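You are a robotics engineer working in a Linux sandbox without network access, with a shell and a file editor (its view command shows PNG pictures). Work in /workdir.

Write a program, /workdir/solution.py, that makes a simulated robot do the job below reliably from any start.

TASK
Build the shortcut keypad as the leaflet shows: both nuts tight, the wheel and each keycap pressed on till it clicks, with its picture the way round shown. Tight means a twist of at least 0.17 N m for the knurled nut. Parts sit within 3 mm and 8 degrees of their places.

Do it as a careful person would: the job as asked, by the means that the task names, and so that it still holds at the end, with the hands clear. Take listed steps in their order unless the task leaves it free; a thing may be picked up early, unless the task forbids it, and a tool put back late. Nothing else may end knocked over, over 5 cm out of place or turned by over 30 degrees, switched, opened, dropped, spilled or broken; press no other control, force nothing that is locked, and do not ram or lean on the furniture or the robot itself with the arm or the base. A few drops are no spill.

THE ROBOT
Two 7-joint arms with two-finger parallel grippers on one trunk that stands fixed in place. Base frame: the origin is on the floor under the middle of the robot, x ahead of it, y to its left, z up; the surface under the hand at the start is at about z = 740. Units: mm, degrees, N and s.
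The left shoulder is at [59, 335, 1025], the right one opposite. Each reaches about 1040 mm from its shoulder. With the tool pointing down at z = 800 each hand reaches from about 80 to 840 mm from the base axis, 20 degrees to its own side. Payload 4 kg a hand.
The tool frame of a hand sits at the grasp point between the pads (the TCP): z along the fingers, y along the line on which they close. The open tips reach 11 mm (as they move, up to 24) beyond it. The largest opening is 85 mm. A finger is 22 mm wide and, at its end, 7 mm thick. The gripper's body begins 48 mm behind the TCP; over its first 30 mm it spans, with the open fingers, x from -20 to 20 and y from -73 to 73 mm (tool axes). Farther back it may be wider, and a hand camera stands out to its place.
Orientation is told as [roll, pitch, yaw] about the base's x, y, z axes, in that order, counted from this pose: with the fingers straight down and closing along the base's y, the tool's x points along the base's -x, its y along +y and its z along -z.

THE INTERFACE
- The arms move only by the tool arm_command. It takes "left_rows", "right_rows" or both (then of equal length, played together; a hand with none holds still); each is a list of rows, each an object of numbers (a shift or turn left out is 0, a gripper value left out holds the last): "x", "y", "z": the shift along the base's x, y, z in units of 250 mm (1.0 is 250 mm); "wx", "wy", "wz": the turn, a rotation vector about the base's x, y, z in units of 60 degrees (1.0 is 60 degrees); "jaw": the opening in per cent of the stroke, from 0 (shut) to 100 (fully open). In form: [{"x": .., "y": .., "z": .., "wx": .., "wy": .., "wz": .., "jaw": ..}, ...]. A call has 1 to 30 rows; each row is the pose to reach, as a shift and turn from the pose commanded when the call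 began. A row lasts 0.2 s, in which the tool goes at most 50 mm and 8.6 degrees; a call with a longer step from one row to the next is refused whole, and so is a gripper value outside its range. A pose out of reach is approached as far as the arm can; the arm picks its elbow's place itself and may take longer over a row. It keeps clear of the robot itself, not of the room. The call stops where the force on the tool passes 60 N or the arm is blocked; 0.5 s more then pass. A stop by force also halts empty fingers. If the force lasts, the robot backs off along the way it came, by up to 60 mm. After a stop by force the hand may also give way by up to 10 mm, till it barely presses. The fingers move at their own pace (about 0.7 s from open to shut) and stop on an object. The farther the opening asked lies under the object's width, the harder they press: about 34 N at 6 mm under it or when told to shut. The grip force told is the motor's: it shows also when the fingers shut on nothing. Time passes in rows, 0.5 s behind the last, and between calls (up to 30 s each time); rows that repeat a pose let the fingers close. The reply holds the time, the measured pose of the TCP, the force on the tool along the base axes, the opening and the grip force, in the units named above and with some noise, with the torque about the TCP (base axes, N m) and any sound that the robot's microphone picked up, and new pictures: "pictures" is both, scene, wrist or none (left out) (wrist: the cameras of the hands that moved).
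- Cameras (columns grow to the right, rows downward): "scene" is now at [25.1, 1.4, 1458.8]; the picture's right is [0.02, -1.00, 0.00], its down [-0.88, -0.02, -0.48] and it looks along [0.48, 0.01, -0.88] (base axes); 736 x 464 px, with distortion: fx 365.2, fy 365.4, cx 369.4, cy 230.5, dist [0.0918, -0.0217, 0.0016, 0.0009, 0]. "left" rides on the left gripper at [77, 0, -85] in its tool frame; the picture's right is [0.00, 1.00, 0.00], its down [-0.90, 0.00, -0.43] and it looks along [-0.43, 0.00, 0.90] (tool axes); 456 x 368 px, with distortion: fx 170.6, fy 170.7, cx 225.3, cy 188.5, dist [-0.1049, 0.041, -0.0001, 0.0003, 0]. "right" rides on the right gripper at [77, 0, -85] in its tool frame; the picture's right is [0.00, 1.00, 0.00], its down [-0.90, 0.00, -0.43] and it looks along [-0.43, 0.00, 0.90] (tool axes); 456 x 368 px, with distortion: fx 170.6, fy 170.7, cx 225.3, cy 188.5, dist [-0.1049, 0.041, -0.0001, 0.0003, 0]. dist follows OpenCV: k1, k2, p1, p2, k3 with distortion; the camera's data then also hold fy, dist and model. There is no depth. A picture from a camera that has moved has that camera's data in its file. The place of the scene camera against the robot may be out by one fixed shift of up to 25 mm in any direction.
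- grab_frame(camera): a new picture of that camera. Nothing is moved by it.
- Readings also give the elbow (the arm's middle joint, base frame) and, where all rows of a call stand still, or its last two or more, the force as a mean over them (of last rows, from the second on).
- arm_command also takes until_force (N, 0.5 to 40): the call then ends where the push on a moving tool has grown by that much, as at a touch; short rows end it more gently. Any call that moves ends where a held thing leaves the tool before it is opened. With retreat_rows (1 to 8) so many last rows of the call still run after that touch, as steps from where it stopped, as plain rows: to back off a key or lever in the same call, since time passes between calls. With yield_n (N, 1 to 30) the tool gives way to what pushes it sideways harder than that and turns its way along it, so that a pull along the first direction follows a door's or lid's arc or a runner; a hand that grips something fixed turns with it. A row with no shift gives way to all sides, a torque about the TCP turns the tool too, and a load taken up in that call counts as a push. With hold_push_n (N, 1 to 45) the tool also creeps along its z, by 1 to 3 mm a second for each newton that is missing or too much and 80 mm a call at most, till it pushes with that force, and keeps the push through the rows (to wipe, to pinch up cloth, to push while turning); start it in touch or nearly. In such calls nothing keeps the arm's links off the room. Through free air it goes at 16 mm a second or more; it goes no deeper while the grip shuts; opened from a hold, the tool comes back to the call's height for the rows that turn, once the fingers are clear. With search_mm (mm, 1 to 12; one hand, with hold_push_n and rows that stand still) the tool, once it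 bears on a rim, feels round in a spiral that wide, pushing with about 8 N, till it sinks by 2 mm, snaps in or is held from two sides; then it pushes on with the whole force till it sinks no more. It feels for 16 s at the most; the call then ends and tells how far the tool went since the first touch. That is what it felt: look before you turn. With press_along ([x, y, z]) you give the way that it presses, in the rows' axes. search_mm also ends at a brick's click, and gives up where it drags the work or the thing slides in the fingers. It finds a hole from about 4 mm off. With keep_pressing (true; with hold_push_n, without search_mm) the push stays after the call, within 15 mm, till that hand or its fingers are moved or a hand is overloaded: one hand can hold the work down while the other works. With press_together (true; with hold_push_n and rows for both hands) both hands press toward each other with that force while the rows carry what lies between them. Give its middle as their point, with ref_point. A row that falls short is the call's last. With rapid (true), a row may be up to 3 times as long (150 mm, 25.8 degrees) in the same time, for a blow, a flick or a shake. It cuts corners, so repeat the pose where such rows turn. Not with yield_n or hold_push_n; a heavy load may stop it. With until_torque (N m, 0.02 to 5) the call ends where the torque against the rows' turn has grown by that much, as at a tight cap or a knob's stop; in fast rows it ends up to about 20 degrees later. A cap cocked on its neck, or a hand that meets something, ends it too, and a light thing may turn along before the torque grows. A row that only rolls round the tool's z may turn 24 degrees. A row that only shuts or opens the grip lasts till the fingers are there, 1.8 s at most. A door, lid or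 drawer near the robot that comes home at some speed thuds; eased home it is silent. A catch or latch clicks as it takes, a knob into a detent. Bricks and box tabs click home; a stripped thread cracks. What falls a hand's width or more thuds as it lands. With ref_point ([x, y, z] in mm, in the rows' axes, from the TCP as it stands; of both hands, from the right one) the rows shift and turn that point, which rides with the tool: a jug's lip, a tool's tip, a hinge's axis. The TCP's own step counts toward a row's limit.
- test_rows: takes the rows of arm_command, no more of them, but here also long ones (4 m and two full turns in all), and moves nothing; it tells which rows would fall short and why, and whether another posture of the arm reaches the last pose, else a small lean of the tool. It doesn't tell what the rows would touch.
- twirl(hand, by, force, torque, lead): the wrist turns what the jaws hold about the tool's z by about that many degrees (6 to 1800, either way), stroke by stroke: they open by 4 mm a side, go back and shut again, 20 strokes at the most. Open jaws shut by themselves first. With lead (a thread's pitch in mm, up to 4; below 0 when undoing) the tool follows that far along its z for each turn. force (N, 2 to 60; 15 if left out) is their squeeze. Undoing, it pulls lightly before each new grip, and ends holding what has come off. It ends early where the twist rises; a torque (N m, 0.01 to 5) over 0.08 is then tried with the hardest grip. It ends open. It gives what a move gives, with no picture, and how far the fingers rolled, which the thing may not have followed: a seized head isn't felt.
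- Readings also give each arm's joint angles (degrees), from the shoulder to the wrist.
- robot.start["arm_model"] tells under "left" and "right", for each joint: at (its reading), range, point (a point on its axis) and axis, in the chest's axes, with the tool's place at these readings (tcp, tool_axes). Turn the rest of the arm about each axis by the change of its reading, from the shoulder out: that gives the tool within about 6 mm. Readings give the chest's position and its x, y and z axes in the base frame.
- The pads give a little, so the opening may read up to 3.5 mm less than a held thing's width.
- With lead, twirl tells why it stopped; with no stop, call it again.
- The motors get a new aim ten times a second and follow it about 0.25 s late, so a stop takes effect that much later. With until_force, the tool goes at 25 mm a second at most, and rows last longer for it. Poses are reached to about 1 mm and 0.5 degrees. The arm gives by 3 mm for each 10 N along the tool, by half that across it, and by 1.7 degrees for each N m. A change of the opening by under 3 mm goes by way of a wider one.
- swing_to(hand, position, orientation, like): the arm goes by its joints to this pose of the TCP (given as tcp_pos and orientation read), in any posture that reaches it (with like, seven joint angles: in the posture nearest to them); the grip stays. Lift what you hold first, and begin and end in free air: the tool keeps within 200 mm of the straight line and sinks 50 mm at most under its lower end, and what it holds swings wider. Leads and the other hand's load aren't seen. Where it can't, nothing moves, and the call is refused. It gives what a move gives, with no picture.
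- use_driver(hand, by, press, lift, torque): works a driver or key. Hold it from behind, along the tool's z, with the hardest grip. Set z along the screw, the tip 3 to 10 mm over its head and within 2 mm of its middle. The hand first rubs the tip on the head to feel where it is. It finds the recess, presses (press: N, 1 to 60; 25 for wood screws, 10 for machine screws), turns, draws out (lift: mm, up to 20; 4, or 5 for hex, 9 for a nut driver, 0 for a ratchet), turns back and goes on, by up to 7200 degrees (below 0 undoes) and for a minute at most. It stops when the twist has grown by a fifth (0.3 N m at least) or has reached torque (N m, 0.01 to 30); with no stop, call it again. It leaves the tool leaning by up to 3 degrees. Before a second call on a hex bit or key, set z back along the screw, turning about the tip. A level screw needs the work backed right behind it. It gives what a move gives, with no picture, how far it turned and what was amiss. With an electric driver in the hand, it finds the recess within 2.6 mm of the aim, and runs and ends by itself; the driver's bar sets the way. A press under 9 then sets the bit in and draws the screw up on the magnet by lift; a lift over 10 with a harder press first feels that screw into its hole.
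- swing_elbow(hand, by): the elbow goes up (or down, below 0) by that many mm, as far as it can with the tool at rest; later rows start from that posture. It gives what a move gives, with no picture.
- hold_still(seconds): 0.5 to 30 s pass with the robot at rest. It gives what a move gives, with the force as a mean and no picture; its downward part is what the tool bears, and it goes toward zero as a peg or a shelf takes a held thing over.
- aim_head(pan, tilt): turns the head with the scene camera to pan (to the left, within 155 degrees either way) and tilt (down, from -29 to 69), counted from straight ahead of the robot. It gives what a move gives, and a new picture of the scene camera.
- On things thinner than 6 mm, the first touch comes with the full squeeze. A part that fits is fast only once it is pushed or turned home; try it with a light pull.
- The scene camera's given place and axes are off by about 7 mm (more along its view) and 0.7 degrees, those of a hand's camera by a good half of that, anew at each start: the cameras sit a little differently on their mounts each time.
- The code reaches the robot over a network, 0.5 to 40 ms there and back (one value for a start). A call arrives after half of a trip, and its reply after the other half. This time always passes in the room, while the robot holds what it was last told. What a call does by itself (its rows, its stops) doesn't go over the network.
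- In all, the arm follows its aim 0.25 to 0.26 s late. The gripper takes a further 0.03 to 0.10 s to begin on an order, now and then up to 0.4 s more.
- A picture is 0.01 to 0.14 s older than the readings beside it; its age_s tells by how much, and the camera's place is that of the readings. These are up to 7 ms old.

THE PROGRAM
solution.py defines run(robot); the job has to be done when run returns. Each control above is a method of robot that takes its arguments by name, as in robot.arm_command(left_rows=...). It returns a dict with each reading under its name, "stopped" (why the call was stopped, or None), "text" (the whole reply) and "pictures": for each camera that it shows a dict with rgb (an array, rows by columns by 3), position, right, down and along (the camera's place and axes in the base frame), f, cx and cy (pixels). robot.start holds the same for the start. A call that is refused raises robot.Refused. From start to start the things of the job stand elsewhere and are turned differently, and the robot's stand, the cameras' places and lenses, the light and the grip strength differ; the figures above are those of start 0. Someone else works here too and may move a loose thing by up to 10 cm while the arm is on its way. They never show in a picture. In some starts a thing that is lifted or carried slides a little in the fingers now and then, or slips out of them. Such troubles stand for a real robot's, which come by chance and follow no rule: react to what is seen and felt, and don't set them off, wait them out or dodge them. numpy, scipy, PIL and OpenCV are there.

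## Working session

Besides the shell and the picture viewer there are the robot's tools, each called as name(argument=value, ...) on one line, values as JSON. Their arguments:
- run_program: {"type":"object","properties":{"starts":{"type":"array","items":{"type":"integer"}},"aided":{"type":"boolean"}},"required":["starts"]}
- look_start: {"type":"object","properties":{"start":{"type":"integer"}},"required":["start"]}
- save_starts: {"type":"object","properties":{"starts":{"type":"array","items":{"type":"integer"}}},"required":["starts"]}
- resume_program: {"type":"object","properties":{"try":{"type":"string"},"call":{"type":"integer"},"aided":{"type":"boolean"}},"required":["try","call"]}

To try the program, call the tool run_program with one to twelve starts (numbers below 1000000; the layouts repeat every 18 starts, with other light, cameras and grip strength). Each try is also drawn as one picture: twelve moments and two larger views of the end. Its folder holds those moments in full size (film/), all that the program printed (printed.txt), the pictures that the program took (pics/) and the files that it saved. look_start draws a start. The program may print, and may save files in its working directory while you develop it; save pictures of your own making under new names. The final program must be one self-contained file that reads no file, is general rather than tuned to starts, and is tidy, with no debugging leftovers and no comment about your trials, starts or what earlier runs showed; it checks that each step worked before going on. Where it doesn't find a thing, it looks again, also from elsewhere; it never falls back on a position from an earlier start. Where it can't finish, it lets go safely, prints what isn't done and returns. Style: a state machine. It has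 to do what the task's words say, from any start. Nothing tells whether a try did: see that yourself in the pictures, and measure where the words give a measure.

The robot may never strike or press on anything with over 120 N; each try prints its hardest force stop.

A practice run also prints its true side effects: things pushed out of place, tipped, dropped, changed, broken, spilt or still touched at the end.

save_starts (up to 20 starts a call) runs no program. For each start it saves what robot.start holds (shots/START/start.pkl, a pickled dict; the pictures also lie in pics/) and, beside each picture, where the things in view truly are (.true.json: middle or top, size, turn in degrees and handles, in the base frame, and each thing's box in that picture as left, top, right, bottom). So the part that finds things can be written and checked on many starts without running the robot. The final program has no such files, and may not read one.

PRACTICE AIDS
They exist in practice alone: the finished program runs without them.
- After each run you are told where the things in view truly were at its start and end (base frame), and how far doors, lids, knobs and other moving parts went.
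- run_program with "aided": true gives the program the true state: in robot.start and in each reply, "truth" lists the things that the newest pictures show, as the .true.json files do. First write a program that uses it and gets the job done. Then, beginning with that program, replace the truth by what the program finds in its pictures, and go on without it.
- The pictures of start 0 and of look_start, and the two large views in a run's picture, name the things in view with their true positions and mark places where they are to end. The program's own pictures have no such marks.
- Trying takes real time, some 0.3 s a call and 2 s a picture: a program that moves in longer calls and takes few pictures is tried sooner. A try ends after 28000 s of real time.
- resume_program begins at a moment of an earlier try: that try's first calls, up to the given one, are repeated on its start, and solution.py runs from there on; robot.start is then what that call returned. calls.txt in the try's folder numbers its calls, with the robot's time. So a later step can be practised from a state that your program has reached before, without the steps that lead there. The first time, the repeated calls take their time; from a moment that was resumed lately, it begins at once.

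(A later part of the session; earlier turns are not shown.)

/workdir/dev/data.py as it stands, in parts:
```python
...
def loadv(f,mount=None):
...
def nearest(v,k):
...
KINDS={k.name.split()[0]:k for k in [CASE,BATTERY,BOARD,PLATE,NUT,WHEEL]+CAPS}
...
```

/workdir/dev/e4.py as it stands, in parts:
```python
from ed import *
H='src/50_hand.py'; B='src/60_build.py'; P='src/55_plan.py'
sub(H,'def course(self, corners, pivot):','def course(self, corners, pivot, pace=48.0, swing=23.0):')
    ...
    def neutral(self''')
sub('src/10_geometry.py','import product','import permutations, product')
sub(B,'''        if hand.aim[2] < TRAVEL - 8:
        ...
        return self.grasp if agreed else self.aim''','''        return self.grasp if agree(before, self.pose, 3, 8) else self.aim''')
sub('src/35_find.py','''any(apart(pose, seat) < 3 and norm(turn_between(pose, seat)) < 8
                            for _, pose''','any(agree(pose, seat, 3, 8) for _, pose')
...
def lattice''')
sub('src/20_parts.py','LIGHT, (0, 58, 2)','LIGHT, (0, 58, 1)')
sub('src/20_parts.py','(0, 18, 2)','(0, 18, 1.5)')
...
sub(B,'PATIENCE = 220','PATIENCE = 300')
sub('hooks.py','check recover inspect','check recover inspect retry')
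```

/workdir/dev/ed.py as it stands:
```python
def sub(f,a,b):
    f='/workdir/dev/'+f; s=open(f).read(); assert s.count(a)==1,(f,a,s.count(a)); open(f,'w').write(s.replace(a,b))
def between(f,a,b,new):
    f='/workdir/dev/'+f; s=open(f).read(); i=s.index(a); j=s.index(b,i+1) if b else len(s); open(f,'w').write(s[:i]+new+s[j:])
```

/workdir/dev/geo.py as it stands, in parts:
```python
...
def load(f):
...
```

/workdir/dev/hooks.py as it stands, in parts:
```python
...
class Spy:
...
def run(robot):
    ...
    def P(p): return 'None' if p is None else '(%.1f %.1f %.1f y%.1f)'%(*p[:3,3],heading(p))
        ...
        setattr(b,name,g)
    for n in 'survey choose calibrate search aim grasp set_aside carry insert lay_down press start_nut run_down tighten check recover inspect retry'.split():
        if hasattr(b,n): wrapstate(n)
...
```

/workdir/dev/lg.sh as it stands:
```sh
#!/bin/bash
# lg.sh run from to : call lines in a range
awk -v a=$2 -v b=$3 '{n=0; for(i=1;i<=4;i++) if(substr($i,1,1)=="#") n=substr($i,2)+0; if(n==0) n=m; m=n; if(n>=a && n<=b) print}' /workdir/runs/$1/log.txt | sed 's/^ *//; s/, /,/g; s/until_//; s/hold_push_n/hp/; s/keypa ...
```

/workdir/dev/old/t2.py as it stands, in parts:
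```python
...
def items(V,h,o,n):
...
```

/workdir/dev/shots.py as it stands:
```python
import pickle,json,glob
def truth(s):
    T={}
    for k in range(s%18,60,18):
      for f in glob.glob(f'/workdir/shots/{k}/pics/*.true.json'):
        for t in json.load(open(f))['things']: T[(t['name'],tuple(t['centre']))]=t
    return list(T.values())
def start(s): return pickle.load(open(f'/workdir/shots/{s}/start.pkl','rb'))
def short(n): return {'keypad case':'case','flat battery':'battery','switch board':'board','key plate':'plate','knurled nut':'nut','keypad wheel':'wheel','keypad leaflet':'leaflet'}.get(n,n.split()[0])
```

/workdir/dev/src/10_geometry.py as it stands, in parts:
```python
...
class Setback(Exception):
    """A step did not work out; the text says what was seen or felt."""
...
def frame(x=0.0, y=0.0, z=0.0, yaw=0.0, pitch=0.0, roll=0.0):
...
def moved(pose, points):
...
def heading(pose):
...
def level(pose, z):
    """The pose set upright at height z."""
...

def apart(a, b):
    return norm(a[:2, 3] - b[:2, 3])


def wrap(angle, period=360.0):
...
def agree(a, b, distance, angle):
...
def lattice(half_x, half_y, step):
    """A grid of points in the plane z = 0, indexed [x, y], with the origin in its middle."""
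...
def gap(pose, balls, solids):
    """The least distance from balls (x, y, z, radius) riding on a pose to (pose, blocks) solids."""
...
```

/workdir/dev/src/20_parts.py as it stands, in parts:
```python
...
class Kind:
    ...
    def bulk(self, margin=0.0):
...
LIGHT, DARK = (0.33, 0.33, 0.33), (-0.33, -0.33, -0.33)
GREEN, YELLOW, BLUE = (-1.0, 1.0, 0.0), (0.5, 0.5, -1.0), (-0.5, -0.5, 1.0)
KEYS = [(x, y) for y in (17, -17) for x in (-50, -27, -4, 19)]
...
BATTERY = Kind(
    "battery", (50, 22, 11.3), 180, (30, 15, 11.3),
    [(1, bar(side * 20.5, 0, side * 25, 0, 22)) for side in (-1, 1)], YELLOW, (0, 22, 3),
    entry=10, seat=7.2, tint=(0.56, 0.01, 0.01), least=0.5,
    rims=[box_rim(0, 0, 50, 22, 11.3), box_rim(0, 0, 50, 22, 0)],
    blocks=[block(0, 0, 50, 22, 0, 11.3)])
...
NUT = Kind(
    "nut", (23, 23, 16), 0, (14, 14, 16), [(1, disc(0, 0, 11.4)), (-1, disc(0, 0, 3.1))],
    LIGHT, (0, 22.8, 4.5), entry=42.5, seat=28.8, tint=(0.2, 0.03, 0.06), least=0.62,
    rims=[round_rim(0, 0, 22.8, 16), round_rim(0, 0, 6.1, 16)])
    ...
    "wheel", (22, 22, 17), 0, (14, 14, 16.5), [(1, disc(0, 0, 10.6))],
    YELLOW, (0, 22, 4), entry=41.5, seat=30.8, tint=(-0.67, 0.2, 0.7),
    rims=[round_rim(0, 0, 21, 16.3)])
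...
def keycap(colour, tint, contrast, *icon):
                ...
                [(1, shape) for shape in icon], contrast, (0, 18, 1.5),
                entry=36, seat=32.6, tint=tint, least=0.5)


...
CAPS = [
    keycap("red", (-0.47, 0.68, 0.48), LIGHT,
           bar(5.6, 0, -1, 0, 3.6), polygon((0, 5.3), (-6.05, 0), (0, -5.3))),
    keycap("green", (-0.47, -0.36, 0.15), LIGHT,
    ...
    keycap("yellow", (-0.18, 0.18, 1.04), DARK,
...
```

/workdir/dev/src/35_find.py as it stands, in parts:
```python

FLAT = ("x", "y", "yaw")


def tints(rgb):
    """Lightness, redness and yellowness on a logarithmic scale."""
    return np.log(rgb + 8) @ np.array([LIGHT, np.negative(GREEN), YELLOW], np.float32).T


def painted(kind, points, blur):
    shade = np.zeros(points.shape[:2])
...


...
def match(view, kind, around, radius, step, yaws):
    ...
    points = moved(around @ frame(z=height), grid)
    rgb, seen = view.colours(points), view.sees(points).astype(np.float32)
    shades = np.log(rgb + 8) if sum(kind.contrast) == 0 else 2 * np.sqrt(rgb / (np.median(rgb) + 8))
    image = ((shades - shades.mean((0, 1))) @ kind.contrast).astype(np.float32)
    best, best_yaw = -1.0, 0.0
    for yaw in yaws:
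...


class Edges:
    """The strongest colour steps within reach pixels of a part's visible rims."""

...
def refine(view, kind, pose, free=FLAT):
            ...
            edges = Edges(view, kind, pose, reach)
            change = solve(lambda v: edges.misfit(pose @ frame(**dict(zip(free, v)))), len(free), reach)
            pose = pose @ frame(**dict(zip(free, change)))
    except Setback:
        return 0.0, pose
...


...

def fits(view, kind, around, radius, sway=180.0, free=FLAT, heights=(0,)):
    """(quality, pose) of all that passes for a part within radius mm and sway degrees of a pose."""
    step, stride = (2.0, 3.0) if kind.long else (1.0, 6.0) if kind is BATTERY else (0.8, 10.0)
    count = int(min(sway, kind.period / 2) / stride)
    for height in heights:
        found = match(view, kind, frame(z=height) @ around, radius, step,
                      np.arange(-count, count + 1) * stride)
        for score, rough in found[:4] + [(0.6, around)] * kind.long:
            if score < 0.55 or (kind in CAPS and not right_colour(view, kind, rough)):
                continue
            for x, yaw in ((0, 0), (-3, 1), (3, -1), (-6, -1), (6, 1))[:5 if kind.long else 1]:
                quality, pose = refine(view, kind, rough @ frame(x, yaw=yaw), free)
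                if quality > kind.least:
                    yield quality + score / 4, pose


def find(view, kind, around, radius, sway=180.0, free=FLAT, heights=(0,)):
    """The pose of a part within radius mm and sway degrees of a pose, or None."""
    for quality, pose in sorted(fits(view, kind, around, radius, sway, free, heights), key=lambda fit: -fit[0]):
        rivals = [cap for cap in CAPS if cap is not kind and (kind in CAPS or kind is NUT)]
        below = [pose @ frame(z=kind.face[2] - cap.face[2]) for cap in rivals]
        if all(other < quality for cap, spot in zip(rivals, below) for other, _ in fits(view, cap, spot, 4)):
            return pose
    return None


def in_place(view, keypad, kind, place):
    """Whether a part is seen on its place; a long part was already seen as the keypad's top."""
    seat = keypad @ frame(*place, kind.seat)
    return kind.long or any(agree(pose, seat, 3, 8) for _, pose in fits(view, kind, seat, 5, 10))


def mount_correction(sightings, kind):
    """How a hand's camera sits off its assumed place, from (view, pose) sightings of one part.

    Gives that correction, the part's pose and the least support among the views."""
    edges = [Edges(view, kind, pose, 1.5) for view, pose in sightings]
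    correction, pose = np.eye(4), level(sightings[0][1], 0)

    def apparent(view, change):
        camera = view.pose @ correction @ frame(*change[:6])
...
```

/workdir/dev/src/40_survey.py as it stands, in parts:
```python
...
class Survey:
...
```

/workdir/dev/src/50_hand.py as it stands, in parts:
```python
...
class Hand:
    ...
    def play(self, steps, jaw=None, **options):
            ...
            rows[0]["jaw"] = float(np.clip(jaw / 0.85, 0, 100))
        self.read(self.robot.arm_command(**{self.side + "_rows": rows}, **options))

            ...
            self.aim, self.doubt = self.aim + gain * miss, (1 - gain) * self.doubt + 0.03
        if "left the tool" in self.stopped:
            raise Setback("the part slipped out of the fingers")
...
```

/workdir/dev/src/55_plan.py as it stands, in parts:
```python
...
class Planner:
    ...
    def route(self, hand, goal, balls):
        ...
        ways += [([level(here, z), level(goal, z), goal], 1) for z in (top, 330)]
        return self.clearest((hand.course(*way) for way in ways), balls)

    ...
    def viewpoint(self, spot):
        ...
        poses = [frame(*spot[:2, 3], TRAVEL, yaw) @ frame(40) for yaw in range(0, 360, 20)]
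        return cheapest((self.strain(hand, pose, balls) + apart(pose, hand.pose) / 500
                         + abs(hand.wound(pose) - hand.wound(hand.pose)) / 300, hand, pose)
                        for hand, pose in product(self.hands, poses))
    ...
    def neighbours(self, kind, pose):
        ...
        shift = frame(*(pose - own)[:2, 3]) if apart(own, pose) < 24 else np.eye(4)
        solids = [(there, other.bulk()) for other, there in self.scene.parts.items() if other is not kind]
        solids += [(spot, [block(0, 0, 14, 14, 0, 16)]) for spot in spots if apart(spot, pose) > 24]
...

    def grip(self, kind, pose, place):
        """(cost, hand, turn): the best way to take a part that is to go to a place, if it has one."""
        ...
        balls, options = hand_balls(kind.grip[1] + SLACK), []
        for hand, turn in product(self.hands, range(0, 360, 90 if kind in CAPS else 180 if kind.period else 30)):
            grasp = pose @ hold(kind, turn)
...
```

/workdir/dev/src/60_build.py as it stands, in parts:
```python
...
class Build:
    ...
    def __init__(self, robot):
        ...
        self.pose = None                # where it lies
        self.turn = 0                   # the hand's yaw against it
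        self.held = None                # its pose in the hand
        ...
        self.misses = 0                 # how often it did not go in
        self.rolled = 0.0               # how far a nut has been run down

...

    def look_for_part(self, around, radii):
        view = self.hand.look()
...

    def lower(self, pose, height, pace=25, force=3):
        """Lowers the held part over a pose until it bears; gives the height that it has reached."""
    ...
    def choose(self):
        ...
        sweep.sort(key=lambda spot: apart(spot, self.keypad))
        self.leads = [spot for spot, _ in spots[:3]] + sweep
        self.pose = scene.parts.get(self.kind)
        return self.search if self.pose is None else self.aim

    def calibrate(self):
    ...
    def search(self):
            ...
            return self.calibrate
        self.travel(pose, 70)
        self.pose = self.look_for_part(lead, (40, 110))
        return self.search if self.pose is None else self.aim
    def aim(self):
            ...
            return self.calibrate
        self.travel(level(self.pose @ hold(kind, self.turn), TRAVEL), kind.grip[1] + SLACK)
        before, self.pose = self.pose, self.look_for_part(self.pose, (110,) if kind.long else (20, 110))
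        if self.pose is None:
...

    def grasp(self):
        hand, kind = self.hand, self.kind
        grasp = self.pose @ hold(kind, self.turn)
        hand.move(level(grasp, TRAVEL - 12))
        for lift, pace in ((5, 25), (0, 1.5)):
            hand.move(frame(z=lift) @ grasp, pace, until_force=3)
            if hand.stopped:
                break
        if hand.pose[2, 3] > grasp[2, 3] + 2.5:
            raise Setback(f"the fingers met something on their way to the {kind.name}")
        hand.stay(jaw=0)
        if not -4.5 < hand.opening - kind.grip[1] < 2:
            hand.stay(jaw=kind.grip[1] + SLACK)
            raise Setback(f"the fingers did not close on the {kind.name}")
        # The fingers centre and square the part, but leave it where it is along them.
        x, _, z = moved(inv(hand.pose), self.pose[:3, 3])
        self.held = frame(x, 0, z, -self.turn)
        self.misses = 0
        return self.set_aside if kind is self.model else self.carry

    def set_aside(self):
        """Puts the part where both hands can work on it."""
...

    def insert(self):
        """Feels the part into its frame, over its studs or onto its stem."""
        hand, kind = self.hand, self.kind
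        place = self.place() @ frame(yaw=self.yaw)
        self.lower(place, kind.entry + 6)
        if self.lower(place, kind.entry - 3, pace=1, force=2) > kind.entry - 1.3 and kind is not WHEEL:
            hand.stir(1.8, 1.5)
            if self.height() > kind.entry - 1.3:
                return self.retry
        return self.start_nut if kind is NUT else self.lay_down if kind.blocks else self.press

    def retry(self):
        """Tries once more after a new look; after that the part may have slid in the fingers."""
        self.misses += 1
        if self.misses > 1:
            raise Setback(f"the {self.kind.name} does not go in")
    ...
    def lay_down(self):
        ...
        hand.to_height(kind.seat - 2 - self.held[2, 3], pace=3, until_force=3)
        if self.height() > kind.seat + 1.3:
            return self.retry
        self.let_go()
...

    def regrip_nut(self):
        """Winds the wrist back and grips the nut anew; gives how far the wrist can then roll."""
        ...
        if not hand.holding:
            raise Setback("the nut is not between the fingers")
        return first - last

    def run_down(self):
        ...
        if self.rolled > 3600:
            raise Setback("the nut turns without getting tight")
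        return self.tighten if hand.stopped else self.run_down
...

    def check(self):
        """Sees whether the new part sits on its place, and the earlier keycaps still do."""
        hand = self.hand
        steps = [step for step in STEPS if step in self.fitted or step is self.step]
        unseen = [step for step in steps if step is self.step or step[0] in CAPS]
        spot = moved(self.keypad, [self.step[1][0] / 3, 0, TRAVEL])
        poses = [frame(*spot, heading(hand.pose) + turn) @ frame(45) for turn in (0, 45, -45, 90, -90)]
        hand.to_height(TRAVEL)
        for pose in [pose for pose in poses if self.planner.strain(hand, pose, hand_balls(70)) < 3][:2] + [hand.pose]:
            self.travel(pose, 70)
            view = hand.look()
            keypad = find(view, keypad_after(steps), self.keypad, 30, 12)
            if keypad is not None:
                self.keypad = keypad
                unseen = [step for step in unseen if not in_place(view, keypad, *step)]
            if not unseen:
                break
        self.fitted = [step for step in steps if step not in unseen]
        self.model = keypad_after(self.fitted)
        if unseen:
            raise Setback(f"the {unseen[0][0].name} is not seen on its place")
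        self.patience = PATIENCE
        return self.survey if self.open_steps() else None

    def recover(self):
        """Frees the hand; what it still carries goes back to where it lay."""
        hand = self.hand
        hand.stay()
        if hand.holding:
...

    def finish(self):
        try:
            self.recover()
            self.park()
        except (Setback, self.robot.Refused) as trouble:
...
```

View /tmp/a.png

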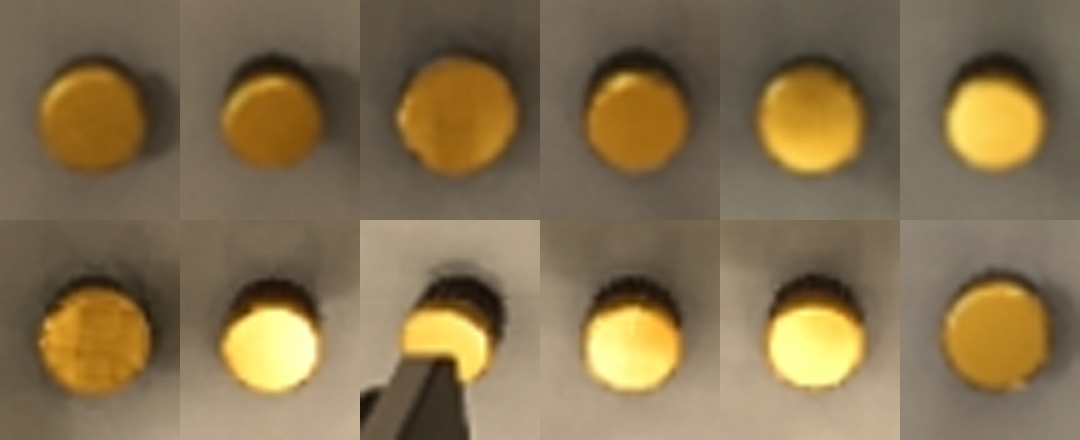

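```bash
cd /workdir/dev; cat > taim.py <<'EOF'
from data import *
E={}; only=sys.argv[1].split(',')
for r in sys.argv[2:]:
  for f in sorted(glob.glob('/workdir/runs/'+r+'/v*_aim.pkl')+glob.glob('/workdir/runs/'+r+'/v*_search.pkl')):
    v=loadv(f); n=v.q['kind'].split()[0]; n='case' if n=='keypad' else n
    if only!=['all'] and n not in only: continue
    tp=nearest(v,n); kind=KINDS[n]
    if tp is None or tp[2,3]>1 or apart(tp,v.q['pose']@frame(-20))>35: continue
    g=sorted(fits(v,kind,frame(*tp[:2,3]+[3,-4]),20),key=lambda a:-a[0])
    if not g: print(f[-26:],n,'MISS',[(round(float(s),2),round(float(refine(v,kind,p)[0]),2)) for s,p in match(v,kind,tp,5,1,[0])[:1]]); continue
    p=g[0][1]; e=(inv(v.q['pose'])[:3,:3]@(p-tp)[:3,3])[:2]; q=refine(v,kind,p)[0]
    if np.abs(e).max()>1.4: print(f[-26:],n,e)
    E.setdefault(n,[]).append([*e,wrap(heading(p)-heading(tp),kind.period) if kind.period else 0,q,4*(g[0][0]-q)])
for k,e in E.items(): e=np.array(e); print('%-8s'%k,len(e),'mean',e.mean(0),'sd',e.std(0)[:3],'max',np.abs(e).max(0)[:3],'min',e.min(0)[3:])
EOF
python3 - <<'EOF'
from ed import *
sub('src/20_parts.py','    YELLOW, (0, 22, 4), entry=41.5','    (1.0, 0.0, -0.55), (0, 22, 4), entry=41.5')
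EOF
python3 taim.py all '02[456]_*'
```

```text
ns/025_start7/v088_aim.pkl board [ 7.5  -3.39]
ns/025_start7/v097_aim.pkl board [-1.55 -4.18]
ns/025_start7/v100_aim.pkl board [-0.56 -4.1 ]
ns/025_start7/v109_aim.pkl board [-1.07 -3.22]
ns/025_start7/v112_aim.pkl board [-0.43 -3.48]
ns/025_start7/v121_aim.pkl board [ 7.16 -3.09]
ns/025_start7/v124_aim.pkl board [ 6.95 -3.2 ]
ns/025_start7/v133_aim.pkl board [-0.92 -3.59]
ns/025_start7/v225_aim.pkl board [ 2.09 -3.55]
ns/025_start7/v228_aim.pkl board [-0.3  -3.25]
ns/025_start7/v237_aim.pkl board [-0.57 -3.42]
battery  29 mean [ 0.06 -0.3   0.03  0.76  0.89] sd [0.32 0.34 0.28] max [0.79 0.94 0.65] min [0.7  0.87]
board    40 mean [ 0.4  -1.07 -0.05  0.59  0.82] sd [2.01 1.53 0.29] max [7.5  4.18 0.84] min [0.4  0.74]
plate    18 mean [ 0.1  -0.25 -0.08  0.91  0.88] sd [0.28 0.33 0.27] max [0.64 0.88 0.57] min [0.88 0.82]
nut      26 mean [-0.14 -0.08  0.    0.88  0.89] sd [0.26 0.35 0.  ] max [0.74 0.82 0.  ] min [0.83 0.75]
red      12 mean [-0.01 -0.23  0.12  0.74  0.95] sd [0.32 0.49 0.82] max [0.84 0.89 1.5 ] min [0.69 0.94]
green    20 mean [ 0.02 -0.14  0.2   0.75  0.96] sd [0.32 0.29 0.97] max [0.59 0.8  2.  ] min [0.71 0.93]
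white    14 mean [ 0.08 -0.56 -0.21  0.77  0.97] sd [0.26 0.19 0.86] max [0.51 0.87 2.5 ] min [0.74 0.96]
black    12 mean [-0.41 -0.38  0.04  0.71  0.94] sd [0.27 0.38 0.92] max [0.82 0.81 2.  ] min [0.65 0.9 ]
yellow   12 mean [-0.26 -0.2  -0.42  0.76  0.96] sd [0.16 0.28 1.34] max [0.56 0.73 3.5 ] min [0.68 0.93]
orange   12 mean [-0.27 -0.17  1.    0.71  0.93] sd [0.16 0.39 0.91] max [0.51 0.88 2.5 ] min [0.56 0.85]
blue     12 mean [-0.17  0.03  0.17  0.74  0.94] sd [0.23 0.37 0.85] max [0.51 0.66 1.  ] min [0.73 0.9 ]
purple   14 mean [-0.07 -0.13 -0.07  0.76  0.97] sd [0.45 0.43 1.18] max [0.81 0.88 2.5 ] min [0.72 0.94]
wheel    15 mean [-0.53 -0.09  0.    0.71  0.95] sd [0.34 0.53 0.  ] max [1.12 1.1  0.  ] min [0.54 0.87]
case     5 mean [-0.09  0.15  0.43  0.67  0.9 ] sd [0.14 0.34 0.05] max [0.33 0.61 0.46] min [0.64 0.89]
```

```bash
cd /workdir/dev; cat > e5.py <<'EOF'
from ed import *
F='src/35_find.py'
sub(F,'''FLAT = ("x", "y", "yaw")
''','''FLAT = ("x", "y", "yaw")
FREE = (*FLAT, "z", "pitch", "roll")


def changed(pose, axes, amounts):
    return pose @ frame(**dict(zip(axes, amounts)))
''')
sub(F,'''def painted(''','''def shades(view, kind, points):
    """The picture at these points, in the contrast that suits a part, about its mean."""
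    rgb = view.colours(points)
    rgb = np.log(rgb + 8) if sum(kind.contrast) == 0 else 2 * np.sqrt(rgb / (np.median(rgb) + 8))
    return ((rgb - rgb.mean((0, 1))) @ kind.contrast).astype(np.float32)


def painted(''')
between(F,'    rgb, seen = view.colours(points)','    best, best_yaw = -1.0','''    image, seen = shades(view, kind, points), view.sees(points).astype(np.float32)
''')
sub(F,'''            change = solve(lambda v: edges.misfit(pose @ frame(**dict(zip(free, v)))), len(free), reach)
            pose = pose @ frame(**dict(zip(free, change)))
''','''            change = solve(lambda v: edges.misfit(changed(pose, free, v)), len(free), reach)
            pose = changed(pose, free, change)
''')
sub(F,'''class Edges:''','''def align(view, kind, pose):
    """Shifts, lifts and tilts a pose until the picture on the part's face is most like its pattern."""
    step = kind.face[1] / 18
    patch = lattice(*kind.face[:2], step) + [0, 0, kind.face[2]]

    def standard(image):
        values = gaussian_filter(image, blur)[seen]
        return (values - values.mean()) / (norm(values - values.mean()) + 1e-6)

    for blur in np.linspace(2.5, 0.8, 12):
        seen = view.sees(moved(pose, patch))
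        if seen.mean() < 0.3:
            break
        here, *near = (standard(shades(view, kind, moved(changed(pose, FREE, nudge), patch)))
                       for nudge in np.eye(7, 6, -1) / 2)
        slopes, error = 2 * (near - here), standard(painted(kind, patch, 0.7)) - here
        pose = changed(pose, FREE, np.linalg.solve(slopes @ slopes.T + 1e-5 * np.eye(6), slopes @ error))
    return pose


class Edges:''')
EOF
python3 e5.py; cat > ttilt.py <<'EOF'
from data import *
import time
def tilt(p): return np.degrees(np.arccos(min(p[2,2],1)))
for r in sys.argv[1:]:
  for f in sorted(glob.glob('/workdir/runs/'+r+'/v*_aim.pkl')+glob.glob('/workdir/runs/'+r+'/v*_search.pkl')):
    v=loadv(f); n=v.q['kind'].split()[0]
    if n not in('board','plate','battery'): continue
    T=[t for t in v.q['truth'] if n in t['name']]
    if not T or T[0]['tilt']<2: continue
    T=T[0]; c=np.array(T['centre'])-[0,0,740]; kind=KINDS[n]; tp=frame(*c[:2],0,T['yaw'])
    if apart(tp,v.q['pose']@frame(-30))>75: continue
    t=time.time(); res=[]
    for h in (0,15,30):
        for s,p in match(v,kind,frame(*c[:2]+[20,-10],h),60,3,range(0,360,4))[:2]:
            a=align(v,kind,p); q,p=refine(v,kind,a,FREE); res.append((q,s,h,p,a))
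    res.sort(key=lambda a:-a[0])
    d=lambda p:'%s t%.0f'%((moved(p,[0,0,kind.size[2]/2])-c).round(1),tilt(p))
    print(f[-20:],'d%.0f tilt'%apart(tp,v.q['pose']@frame(-30)),T['tilt'],*['q%.2f s%.2f h%d %s <- %s'%(q,s,h,d(p),d(a)) for q,s,h,p,a in res[:1]],[round(float(x[0]),2) for x in res[1:4]],'%.1fs'%(time.time()-t))
EOF
python3 ttilt.py '025_start[789]'
```

```text
_start7/v088_aim.pkl d19 tilt 15 q0.64 s0.66 h30 [-0.5  0.1  0.1] t15 <- [1.1 1.2 5.4] t16 [0.64, 0.64, 0.22] 2.4s
_start7/v097_aim.pkl d19 tilt 15 q0.64 s0.76 h0 [-0.7 -0.5 -0.2] t15 <- [1.  0.4 5.1] t16 [0.64, 0.64, 0.26] 2.3s
_start7/v100_aim.pkl d27 tilt 15 q0.64 s0.74 h0 [-0.2 -0.5 -0. ] t15 <- [0.9 0.5 5.5] t16 [0.64, 0.64, 0.23] 2.3s
_start7/v109_aim.pkl d17 tilt 15 q0.63 s0.77 h0 [-0.4  0.1 -0.5] t14 <- [1.2 1.1 4.2] t15 [0.63, 0.63, 0.22] 2.2s
_start7/v112_aim.pkl d27 tilt 15 q0.50 s0.81 h15 [0.4 0.3 0.9] t16 <- [1.1 1.  5.3] t15 [0.49, 0.47, 0.27] 2.2s
_start7/v121_aim.pkl d20 tilt 15 q0.64 s0.82 h15 [-0.5  0.3 -0.4] t14 <- [1.1 1.3 4.6] t15 [0.64, 0.64, 0.24] 2.1s
_start7/v124_aim.pkl d19 tilt 15 q0.64 s0.83 h15 [-0.4  0.3 -0.3] t14 <- [1.2 1.3 4.8] t15 [0.64, 0.64, 0.25] 2.1s
_start7/v133_aim.pkl d14 tilt 15 q0.66 s0.78 h0 [-0.3 -0.2 -0.3] t14 <- [1.5 0.9 4.1] t16 [0.66, 0.66, 0.24] 2.2s
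art7/v148_search.pkl d41 tilt 15 q0.61 s0.68 h30 [-0.3 -0.1  0.3] t15 <- [1.  0.6 1.3] t16 [0.61, 0.61, 0.23] 2.1s
_start7/v225_aim.pkl d18 tilt 15 q0.64 s0.77 h0 [-0.2 -0.  -0.4] t15 <- [1.4 0.8 4.6] t15 [0.64, 0.63, 0.25] 2.1s
_start7/v228_aim.pkl d24 tilt 15 q0.65 s0.77 h0 [ 0.1  0.1 -0.5] t14 <- [1.5 1.  5.2] t16 [0.65, 0.65, 0.26] 2.1s
_start7/v237_aim.pkl d13 tilt 15 q0.65 s0.84 h15 [-0.3  0.2 -0.2] t15 <- [1.5 1.  4.4] t15 [0.65, 0.65, 0.26] 2.1s
art8/v168_search.pkl d32 tilt 8 q0.61 s0.76 h15 [0.1 0.1 0.1] t9 <- [0.4 1.9 4.1] t14 [0.61, 0.61] 1.5s
art8/v217_search.pkl d35 tilt 8 q0.60 s0.66 h30 [-0.1  0.6 -0.4] t9 <- [0.3 2.2 4.5] t14 [0.6, 0.6] 1.5s
art8/v299_search.pkl d35 tilt 8 q0.61 s0.59 h0 [-0.1  0.2 -0.5] t9 <- [0.1 2.  3.1] t15 [0.61, 0.61] 1.6s
art9/v077_search.pkl d38 tilt 9 q0.69 s0.51 h30 [ 0.2 -0.1  0.3] t9 <- [-3.8  1.4 11.8] t3 [] 1.2s
art9/v120_search.pkl d33 tilt 9 q0.31 s0.45 h30 [10.2 24.4 31.3] t21 <- [10.1 25.6 32.5] t23 [] 1.2s
art9/v163_search.pkl d33 tilt 9 q0.67 s0.47 h30 [ 0.6 -0.3  0.2] t9 <- [-3.7  1.  12.2] t3 [] 1.2s
art9/v206_search.pkl d33 tilt 9 q0.68 s0.52 h30 [ 0.4 -0.2  0.4] t9 <- [-3.   1.5 10.8] t3 [] 1.2s
art9/v249_search.pkl d30 tilt 9 q0.66 s0.48 h30 [ 0.5 -0.3  0.1] t9 <- [-3.6  0.7 11.7] t3 [] 1.2s
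```

```bash
cd /workdir/dev; for r in ../runs/026_start*; do grep -E "^(START_NUT|RUN_DOWN|TIGHTEN)" $r/log.txt | awk '{z=$10; if($1=="START_NUT") printf "\n%s S",z; else printf " %s%s",($1=="TIGHTEN"?"T":""),z}'; done; echo; ./lg.sh 026_start12 118 138 | sed 's/F\[[^,]*,[^,]*,/F[/; s/M\[[^,]*,[^,]*,/M[/' | cut -c1-140; python3 - <<'EOF'
from data import *
class R: start=pickle.load(open('/workdir/shots/9/start.pkl','rb'))
hands=[Hand(R,'left'),Hand(R,'right')]
v=loadv([f for f in sorted(glob.glob('/workdir/runs/026_start9/s2*.pkl'))][-2]); v.pose=v.q['shift']@v.pose
m=keypad_after(STEPS[:4]); S=Survey(v,{m:v.q['keypad']}); P=Planner(hands,S)
print(P.tall[1][1],S.leaflet[0][0][:3,3])
for t in range(0,360,30):
    g=frame(707.7,309.2)@hold(NUT,t); print(t,[round(gap(g,hand_balls(o),[s])) for o in (32,70) for s in P.tall],round(P.strain(hands[0],g,hand_balls(32)),1),end=' | ')
print(sorted([(round(float(norm(t-NUT.tint)),2),*p[:2,3].round().tolist()) for p,t in S.spots])[:5])
EOF
```

```text
36.0 S 34.7 33.4 32.7 31.8 31.1 30.6 29.9 29.2 28.8 T28.8
35.0 S 34.1 32.7 31.9 31.0 30.6 29.8 29.0 28.8 28.8 T28.8
38.9 S 37.8 36.4 35.0 33.6 32.9 31.9 31.1 30.4 29.0 T29.0
34.4 S 33.4 32.2 31.0 30.4 29.6 28.8 28.8 28.8 28.8 T28.8 28.8 T28.8
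34.9 S 33.8 33.0 32.2 31.4 30.3 29.3 28.8 28.8 28.8 T28.8 28.8 T28.8
34.8 S 34.1 33.5 32.9 32.2 31.0 30.2 29.7 28.8 28.8 T28.8
36.0 S 34.9 33.4 32.6 31.8 30.8 30.0 29.0 28.8 28.8 T28.8
34.8 S 33.6 32.4 31.5 30.5 29.5 28.8 28.8 28.8 28.8 T28.8
38.9 S 38.2 37.5 36.7 35.9 35.2 34.5 33.5 32.7 32.2 T32.2
35.0 S 34.3 33.6 32.9 32.2 31.5 30.7 29.8 28.9 28.8 T28.8
34.6 S 33.7 33.0 32.3 31.6 30.9 30.2 29.5 28.8 28.8 T28.8
AIM done=3 #118 t195 nut left turn=30 part(361.0 180.0 0.0 y0.0) 
#119 t196 l n1 -> 360.5 179.3 79.9 y29.7 w31.8 F[-0.5] M[-0.03] 
#120 t198 l n2 force=3 -> 361.8 179.1 31.5 y30.2 w31.8 F[0.7] M[-0.01] 
#121 t200 l n4 force=3 -> 361.5 180.3 28.2 y30.2 w31.8 F[0.1] M[-0.05] 
#122 t201 l n1 jaw=0 -> 361.6 180.0 27.9 y30.2 w22.4 F[0.6] M[-0.02] | nut [ -0.6 0. -19.9] y167 tilt1 g24
GRASP done=3 #122 t201 nut left turn=30 part(361.0 180.0 0.0 y0.0) 
#123 t202 l n4 -> 361.8 180.6 56.3 y30.1 w22.4 F[0.5] M[-0.02] | nut [ -0.8 -0.6 -20.3] y167 tilt1 g24
#124 t208 l n24 -> 404.8 73.2 55.9 y92.8 w22.4 F[-0.6] M[-0.03] | nut [ 0.2 -0.2 -19.9] y-130 tilt1 g24
#125 t209 l n1 -> 403.3 72.8 82.5 y92.8 w22.4 F[-0.6] M[0.01] | nut [ -0.3 -0.8 -19.5] y-130 tilt1 g24
#126 t209 l n1 -> 403.3 72.6 82.1 y92.8 w22.4 F[-0.6] M[-0.01] | nut [ -0.3 -0.6 -20.1] y-130 tilt1 g24
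#128 t212 l n6 -> 401.5 110.6 82.8 y3.2 w22.4 F[-0.1] M[-0.01] | nut [ -0.5 -0.6 -19.8] y140 tilt1 g24
CARRY done=3 #128 t212 nut left turn=30 part(361.0 180.0 0.0 y0.0) 
#129 t213 l n3 -> 341.8 107.9 82.3 y3.3 w22.4 F[0.0] M[0.0] | nut [ -0.8 0.1 -20.3] y140 tilt1 g24
#130 t214 l n1 force=3 -> 340.7 107.9 76.9 y2.8 w22.4 F[-0.1] M[-0.04] | nut [ -0.7 0.1 -19.9] y140 tilt1 g24
#131 t216 l n10 force=2 -> 341.4 107.4 67.0 y2.9 w22.4 F[0.0] M[0.03] | nut [ -0.4 -0.4 -20. ] y140 tilt1 g24
INSERT done=3 #131 t216 nut left turn=30 part(361.0 180.0 0.0 y0.0) 
#132 t218 l n8 hp=4 -> 341.2 108.0 62.8 y2.8 w22.4 F[4.5] M[-0.04] | nut [ -0.2 0. -19.8] y140 tilt0 g24
START_NUT done=3 #132 t218 nut left turn=30 part(340.5 108.0 34.9 y-27.2) 
#133 t219 l n1 hp=3 -> 341.2 108.0 62.8 y2.8 w22.4 F[3.7] M[0.0] | nut [ -0.2 0. -19.8] y140 tilt0 g24
#134 t220 l n1 jaw=31 -> 341.2 107.8 61.8 y2.8 w31.5 F[-0.2] M[0.01] 
#135 t223 l n10 -> 342.0 107.3 61.7 y-133.3 w31.5 F[-0.5] M[-0.01] 
#136 t224 l n2 -> 340.8 108.8 63.4 y-134.0 w31.5 F[0.1] M[0.0] 
#137 t225 l n1 jaw=0 -> 341.0 108.6 63.5 y-134.0 w22.8 F[0.6] M[0.03] | nut [ -1. -0.6 -20.5] y140 tilt0 g24
#138 t226 l n2 hp=5 -> 341.0 108.6 63.5 y-134.0 w22.8 F[9.0] M[-0.03] | nut [ -1. -0.6 -20.5] y140 tilt0 g24
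[[[-100.0, np.float64(509.0), -100], [1100.0, np.float64(909.0), 200]], [[-100.0, np.float64(-1015.0), -100], [1100.0, np.float64(-615.0), 200]]] [709.3   39.89 132.31]
0 [-1, 126, -1, 126] inf | 30 [-11, 132, -11, 132] inf | 60 [-26, 150, -26, 150] inf | 90 [-23, 154, -23, 154] inf | 120 [-12, 150, -12, 150] inf | 150 [-7, 132, -7, 132] inf | 180 [-1, 126, -1, 126] inf | 210 [10, 105, 10, 105] 5.8 | 240 [10, 90, 10, 90] 6.1 | 270 [10, 97, 10, 97] 6.6 | 300 [10, 90, 10, 90] 7.1 | 330 [-7, 105, -7, 105] inf | [(0.1, 643.0, -210.0), (0.15, 513.0, -540.0), (0.24, 711.0, 311.0), (0.53, 501.0, -481.0), (0.69, 299.0, -95.0)]
```

```bash
cd /workdir/dev; cat > e6.py <<'EOF'
from ed import *
H='src/50_hand.py'; B='src/60_build.py'; P='src/55_plan.py'; F='src/35_find.py'; K='src/20_parts.py'
sub(K,'GREEN, YELLOW, BLUE = (-1.0, 1.0, 0.0), (0.5, 0.5, -1.0), (-0.5, -0.5, 1.0)','''RED, GREEN, BLUE = (1.0, -1.0, 0.0), (-0.6, 1.0, -0.4), (-0.5, -0.5, 1.0)
YELLOW, GOLD = (0.5, 0.5, -1.0), (1.0, 0.0, -0.55)''')
sub(K,'(1.0, 0.0, -0.55), (0, 22, 4)','GOLD, (0, 22, 4)')
sub(K,'tint=tint, least=0.5)','tint=tint, least=0.45)')
sub(F,'np.negative(GREEN)','RED')
sub(F,'if sum(kind.contrast) == 0 else','if abs(sum(kind.contrast)) < 0.1 else')
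sub('src/10_geometry.py','def apart','''def lies_flat(pose):
    return abs(pose[2, 3]) < 3 and agree(pose, level(pose, 0), 1, 3)


def apart''')
between(F,'def fits(','def in_place','''def fits(view, kind, around, radius, sway=180.0, free=FLAT, heights=(0,)):
    """(quality, pose) of all that passes for a part within radius mm and sway degrees of a pose."""
    step, stride = (2.0, 3.0) if kind.long else (1.0, 6.0) if kind is BATTERY else (0.8, 10.0)
    count = int(min(sway, kind.period / 2) / stride)
    yaws = np.arange(-count, count + 1) * stride
    for height in heights:
        found = match(view, kind, frame(z=height) @ around, radius, step, yaws)
        for score, rough in found[:4] + [(0.6, around)] * kind.long:
            if free is FREE:
                guesses = [align(view, kind, rough)]
            elif score < 0.55 or (kind in CAPS and not right_colour(view, kind, rough)):
                guesses = []
            else:
                guesses = [rough] + [rough @ frame(x, yaw=x % 2) for x in (-6, -3, 3, 6) if kind.long]
            for quality, pose in (refine(view, kind, guess, free) for guess in guesses):
                if quality > kind.least:
                    yield quality + score / 4, pose


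def best_fit(view, kind, candidates):
    """The best of these fits that no other part's picture fits better, or None."""
    rivals = [cap for cap in CAPS if cap is not kind and (kind in CAPS or kind is NUT)]
    for quality, pose in sorted(candidates, key=lambda fit: -fit[0]):
        if all(other < quality for cap in rivals
               for other, _ in fits(view, cap, pose @ frame(z=kind.face[2] - cap.face[2]), 4)):
            return pose
    return None


def find(view, kind, *where):
    return best_fit(view, kind, fits(view, kind, *where))


def find_fallen(view, kind, around):
    """Finds a part that may have come to lie on top of others."""
    around = level(around, 0)
    free, heights = (FREE, (5, 20, 35)) if kind.blocks else (FLAT, {NUT.seat, kind.seat + 2})
    raised = [(quality - 0.04, pose) for quality, pose in fits(view, kind, around, 70, 180, free, heights)
              if pose[2, 3] > 0 and not lies_flat(pose)]
    return best_fit(view, kind, raised + list(fits(view, kind, around, 110)))


''')
sub(F,'[rough @ frame(x, yaw=x % 2) for x in (-6, -3, 3, 6) if kind.long]','''[rough @ frame(x, yaw=yaw) for x, yaw in
                                     ((-3, 1), (3, -1), (-6, -1), (6, 1)) if kind.long]''')
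# hand
sub(H,'''        self.read(self.robot.arm_command(''','''        carrying = self.holding and jaw is None
        self.read(self.robot.arm_command(''')
sub(H,'''        if "left the tool" in self.stopped:''','''        if carrying and not self.holding or "left the tool" in self.stopped:''')
# planner
sub(P,'''        return self.clearest((hand.course(*way)''','''        ring = [end @ frame(yaw=yaw) @ frame(130) for end in (here, goal) for yaw in range(0, 360, 45)]
        ways += [([corner, goal], 1) for corner in ring if hand.reaches(corner)]
        return self.clearest((hand.course(*way)''')
sub(P,'''+ apart(pose, hand.pose) / 500
''','''+ apart(pose, hand.pose) / 500 - hand.calibrated
''')
sub(P,'(there, other.bulk()) for other','(there, other.blocks) for other')
# build
sub(B,'''        self.turn = 0   ''','''        self.home = None                # where it last lay flat on the table
        self.mishap = None              # where the hand was at this step's last setback
        self.turn = 0   ''')
sub(B,'''        self.rolled = 0.0               #''','''        self.on_stud = False            # whether a nut may be on its stud
        self.rolled = 0.0               #''')
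between(B,'    def look_for_part','    def lower(','''    def look_for_part(self, around):
        view, kind = self.hand.look(), self.kind
        view.screens += self.planner.scene.leaflet
        if kind is not self.model:
            spare = 0 if kind.blocks else 6
            view.screens.append((self.keypad, self.model.blocks + spare * np.eye(2, 3, 1) * [0, 0, 1]))
            if self.mishap is not None:
                return find_fallen(view, kind, around)
        pose = None if kind.long else find(view, kind, around, 30)
        return find(view, kind, around, 110) if pose is None else pose

    def look_at_keypad(self, model):
        """Gives views of the keypad from one side after another, and measures it in each."""
        hand = self.hand
        spot = moved(self.keypad, [self.step[1][0] / 3, 0, TRAVEL])
        poses = [frame(*spot, heading(hand.pose) + turn) @ frame(ahead)
                 for ahead, turn in product((45, 0), (0, 45, -45, 90, -90, 180))]
        poses.sort(key=lambda pose: max(self.planner.strain(hand, pose, hand_balls(70)), 2))
        for pose in poses[:3]:
            self.travel(pose, 70)
            view = hand.look()
            seen = find(view, model, self.keypad, 110, 24)
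            if seen is not None:
                self.keypad = seen
                yield view

''')
sub(B,'''            spare = 0 if kind.blocks else 6
            view.screens.append((self.keypad, self.model.blocks + spare * np.eye(2, 3, 1) * [0, 0, 1]))
''','''            spare = 0 if kind.blocks else 6     # hides the small parts that are on the keypad
            view.screens.append((self.keypad @ frame(z=spare), self.model.blocks))
''')
sub(B,'self.look_for_part(lead, (40, 110))','self.look_for_part(lead)')
sub(B,'self.look_for_part(self.pose, (110,) if kind.long else (20, 110))','self.look_for_part(self.pose)')
sub(B,'''        self.travel(level(self.pose @ hold(kind, self.turn), TRAVEL), kind.grip[1] + SLACK)
''','''        hover = level(self.pose @ hold(kind, self.turn), TRAVEL + self.pose[2, 3])
        self.travel(hover, kind.grip[1] + SLACK)
''')
sub(B,'''        self.leads = [spot for spot, _ in spots[:3]] + sweep
''','''        self.leads = [spot for spot, _ in spots[:3]] + sweep
        if self.mishap is not None:
            self.leads.insert(0, self.mishap)
''')
sub(B,'''        self.travel(pose, 70)
        self.pose = self.look''','''        self.travel(pose if self.mishap is None else frame(z=25) @ pose, 70)
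        self.pose = self.look''')
between(B,'    def grasp(','    def set_aside','''    def grasp(self):
        hand, kind = self.hand, self.kind
        self.reach_down(self.pose @ hold(kind, self.turn))
        hand.stay(jaw=0)
        if not -4.5 < hand.opening - kind.grip[1] < 2:
            hand.stay(jaw=max(hand.opening, kind.grip[1]) + SLACK)
            raise Setback(f"the fingers did not close on the {kind.name}")
        # The fingers centre and square the part, but leave it where it is along them.
        x, _, z = moved(inv(hand.pose), self.pose[:3, 3])
        self.held, self.misses = frame(x, 0, z, -self.turn), 0
        if lies_flat(self.pose):
            self.home = self.pose
        else:
            hand.to_height(hand.aim[2] + LOW, pace=6)
            hand.move(level(hand.pose, hand.aim[2]))
        return self.set_aside if kind is self.model else self.carry

''')
sub(B,'''    def lower(''','''    def reach_down(self, grasp):
        """Brings the open fingers to both sides of a part, gently at the end."""
        hand = self.hand
        hand.move(grasp @ frame(z=50))
        for lift, pace in ((5, 25), (0, 1.5), (0, 1)):
            if not hand.stopped and hand.pose[2, 3] > grasp[2, 3] + 1.2:
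                hand.move(grasp @ frame(z=lift), pace, until_force=3)
        if hand.pose[2, 3] > grasp[2, 3] + 3:
            raise Setback(f"the fingers met something on their way to the {self.kind.name}")

    def lower(''')
between(B,'    def insert(','    def retry','''    def insert(self):
        """Feels the part into its frame, over its studs or onto its stem."""
        hand, kind = self.hand, self.kind
        place = self.place() @ frame(yaw=self.yaw)
        self.on_stud = kind is NUT
        self.lower(place, kind.entry + 6)
        self.lower(place, kind.entry - 3, pace=1, force=2)
        for radius in (1.8, 2.6):
            if self.height() > kind.entry - 1.3:
                hand.stir(radius, 1.5)
        if self.height() > kind.entry - 1.3:
            return self.retry
        return self.start_nut if kind is NUT else self.lay_down if kind.blocks else self.press

''')
sub(B,'        self.misses += 1\n','        self.misses, self.on_stud = self.misses + 1, False\n')
sub(B,'''        if self.height() > kind.seat + 1.3:
''','''        if self.height() > kind.seat + 1:
            hand.stir(1, 4)
        if self.height() > kind.seat + 1.3:
''')
sub(B,'''            raise Setback("the nut is not between the fingers")
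''','''            raise Setback("the nut is not between the fingers")
        self.on_stud = True
''')
sub(B,'''            raise Setback("the nut turns without getting tight")''','''            self.on_stud = False
            raise Setback("the nut turns without getting tight")''')
sub(B,'''    def regrip_nut''','''    def rejoin(self):
        """After a setback, goes back to the stud to feel whether the nut is on it."""
        hand, self.on_stud = self.hand, False
        if next(self.look_at_keypad(self.model), None) is None:
            raise Setback("the keypad is not where it was")
        self.pose, self.rolled = self.place() @ frame(z=5), 0.0
        grip = self.planner.grip(NUT, self.pose, None, [hand])
        if grip is None:
            raise Setback("the stud is out of reach")
        grasp = self.pose @ hold(NUT, grip[2])
        self.travel(level(grasp, TRAVEL + 20), NUT.grip[1] + SLACK)
        self.reach_down(grasp)
        return self.run_down

    def regrip_nut''')
sub(P,'def grip(self, kind, pose, place):','def grip(self, kind, pose, place, hands=None):')
sub(P,'for hand, turn in product(self.hands,','for hand, turn in product(hands or self.hands,')
between(B,'    def check(self):','    def finish(','''    def check(self):
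        """Sees whether the new part sits on its place, and the earlier keycaps still do."""
        steps = [step for step in STEPS if step in self.fitted or step is self.step]
        unseen = [step for step in steps if step is self.step or step[0] in CAPS]
        for view in self.look_at_keypad(keypad_after(steps)):
            unseen = [step for step in unseen if not in_place(view, self.keypad, *step)]
            if not unseen:
                break
        self.fitted = [step for step in steps if step not in unseen]
        self.model = keypad_after(self.fitted)
        if unseen:
            raise Setback(f"the {unseen[0][0].name} is not seen on its place")
        self.patience, self.mishap, self.on_stud = PATIENCE, None, False
        return self.survey if self.open_steps() else None

    def free_hand(self):
        """What the hand still carries goes back to where it lay; a nut stays on its stud."""
        self.hand.stay()
        if self.hand.holding and not self.on_stud:
            self.set_down(self.home)
        self.let_go()

    def recover(self):
        self.mishap = level(self.hand.pose, 0)
        self.free_hand()
        return self.rejoin if self.on_stud else self.survey

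''')
sub(B,'''            self.recover()
''','''            self.free_hand()
''')
sub(F,'''    """Whether a part is seen on its place; a long part was already seen as the keypad's top."""''','''    """Whether a part is on its place. A long one is seen as the keypad's top, and a nut is felt."""''')
sub(F,'return kind.long or any(','return kind.long or kind is NUT or any(')
sub('hooks.py','inspect retry','inspect retry rejoin')
EOF
python3 e6.py; grep -h -B4 "^INSERT.*wheel" ../runs/02[46]*/log.txt | grep "force=2" | sed 's/F\[.*|/|/' | cut -c1-150;  grep -h -A1 "^INSERT.*wheel" ../runs/02[46]*/log.txt | grep "hold" | sed 's/F\[.*|/|/' | cut -c1-150; python3 taim.py board '02[46]_*' '025_start[2-6]'; python3 tkey.py '025_*' | tail -4
```

```text
    #548 t909 l n7 until_force=2 -> 449.7 -83.0 67.6 y175.0 w21.3 | wheel [  2.3   0.  -19.6] y-110 tilt0 g34
    #535 t868 r n7 until_force=2 -> 502.4 26.6 65.6 y10.0 w21.1 | wheel [  1.6   0.4 -18.6] y113 tilt0 g32
    #575 t968 r n10 until_force=2 -> 522.7 19.5 66.1 y-109.7 w22.2 | wheel [  0.3  -0.5 -19.1] y-138 tilt0 g23
    #622 t1029 r n10 until_force=2 -> 349.6 -25.0 68.6 y-86.7 w21.7 | wheel [  0.4  -5.  -19.6] y-45 tilt0 g24
    #627 t1099 l n9 until_force=2 -> 389.7 -184.3 68.2 y-1.7 w21.6 | wheel [  0.3  -0.7 -20.2] y18 tilt0 g24
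    #706 t1176 l n10 until_force=2 -> 477.9 69.7 68.5 y5.3 w21.4 | wheel [  2.1   0.3 -19.5] y-127 tilt0 g39
    #549 t911 l n8 hold_push_n=14 -> 449.6 -82.8 58.3 y175.0 w21.3 | wheel [  1.4  -0.2 -19.3] y-110 tilt0 g33
    #536 t870 r n8 hold_push_n=14 -> 502.2 26.6 58.0 y10.0 w21.1 | wheel [  1.8   0.4 -19. ] y113 tilt0 g32
    #576 t970 r n8 hold_push_n=14 -> 523.0 19.8 57.6 y-109.7 w22.2 | wheel [  0.   -0.8 -18.6] y-138 tilt0 g23
    #623 t1031 r n8 hold_push_n=14 -> 350.4 -24.4 66.5 y-86.8 w21.5 | wheel [  0.6  -5.6 -18.5] y-43 tilt9 g24
    #628 t1101 l n8 hold_push_n=14 -> 389.4 -183.9 58.1 y-1.6 w21.2 | wheel [ -0.4  -0.1 -19.1] y15 tilt1 g24
    #707 t1178 l n8 hold_push_n=14 -> 478.3 70.0 58.5 y5.2 w21.4 | wheel [  1.7   0.  -19.5] y-127 tilt0 g39
board    21 mean [-0.06 -0.22 -0.06  0.65  0.85] sd [0.27 0.32 0.2 ] max [0.6  0.75 0.38] min [0.57 0.76]
runs/025_start8/v139_carry.pkl case [-0.83 -0.15] [0.71] [] 0.4s
runs/025_start9/v029_carry.pkl case [-0.12 -0.67] [0.79] [(0.63, 3), (0.57, 3)] 0.7s
case 35 [-0.11 -0.09  0.79] [0.48 0.31 0.08] [1.   0.73 0.95] 0.6574041821502842
board 10 [-0.3   0.13  0.8 ] [0.32 0.51 0.03] [0.88 1.15 0.85] 0.7580179764903522
```

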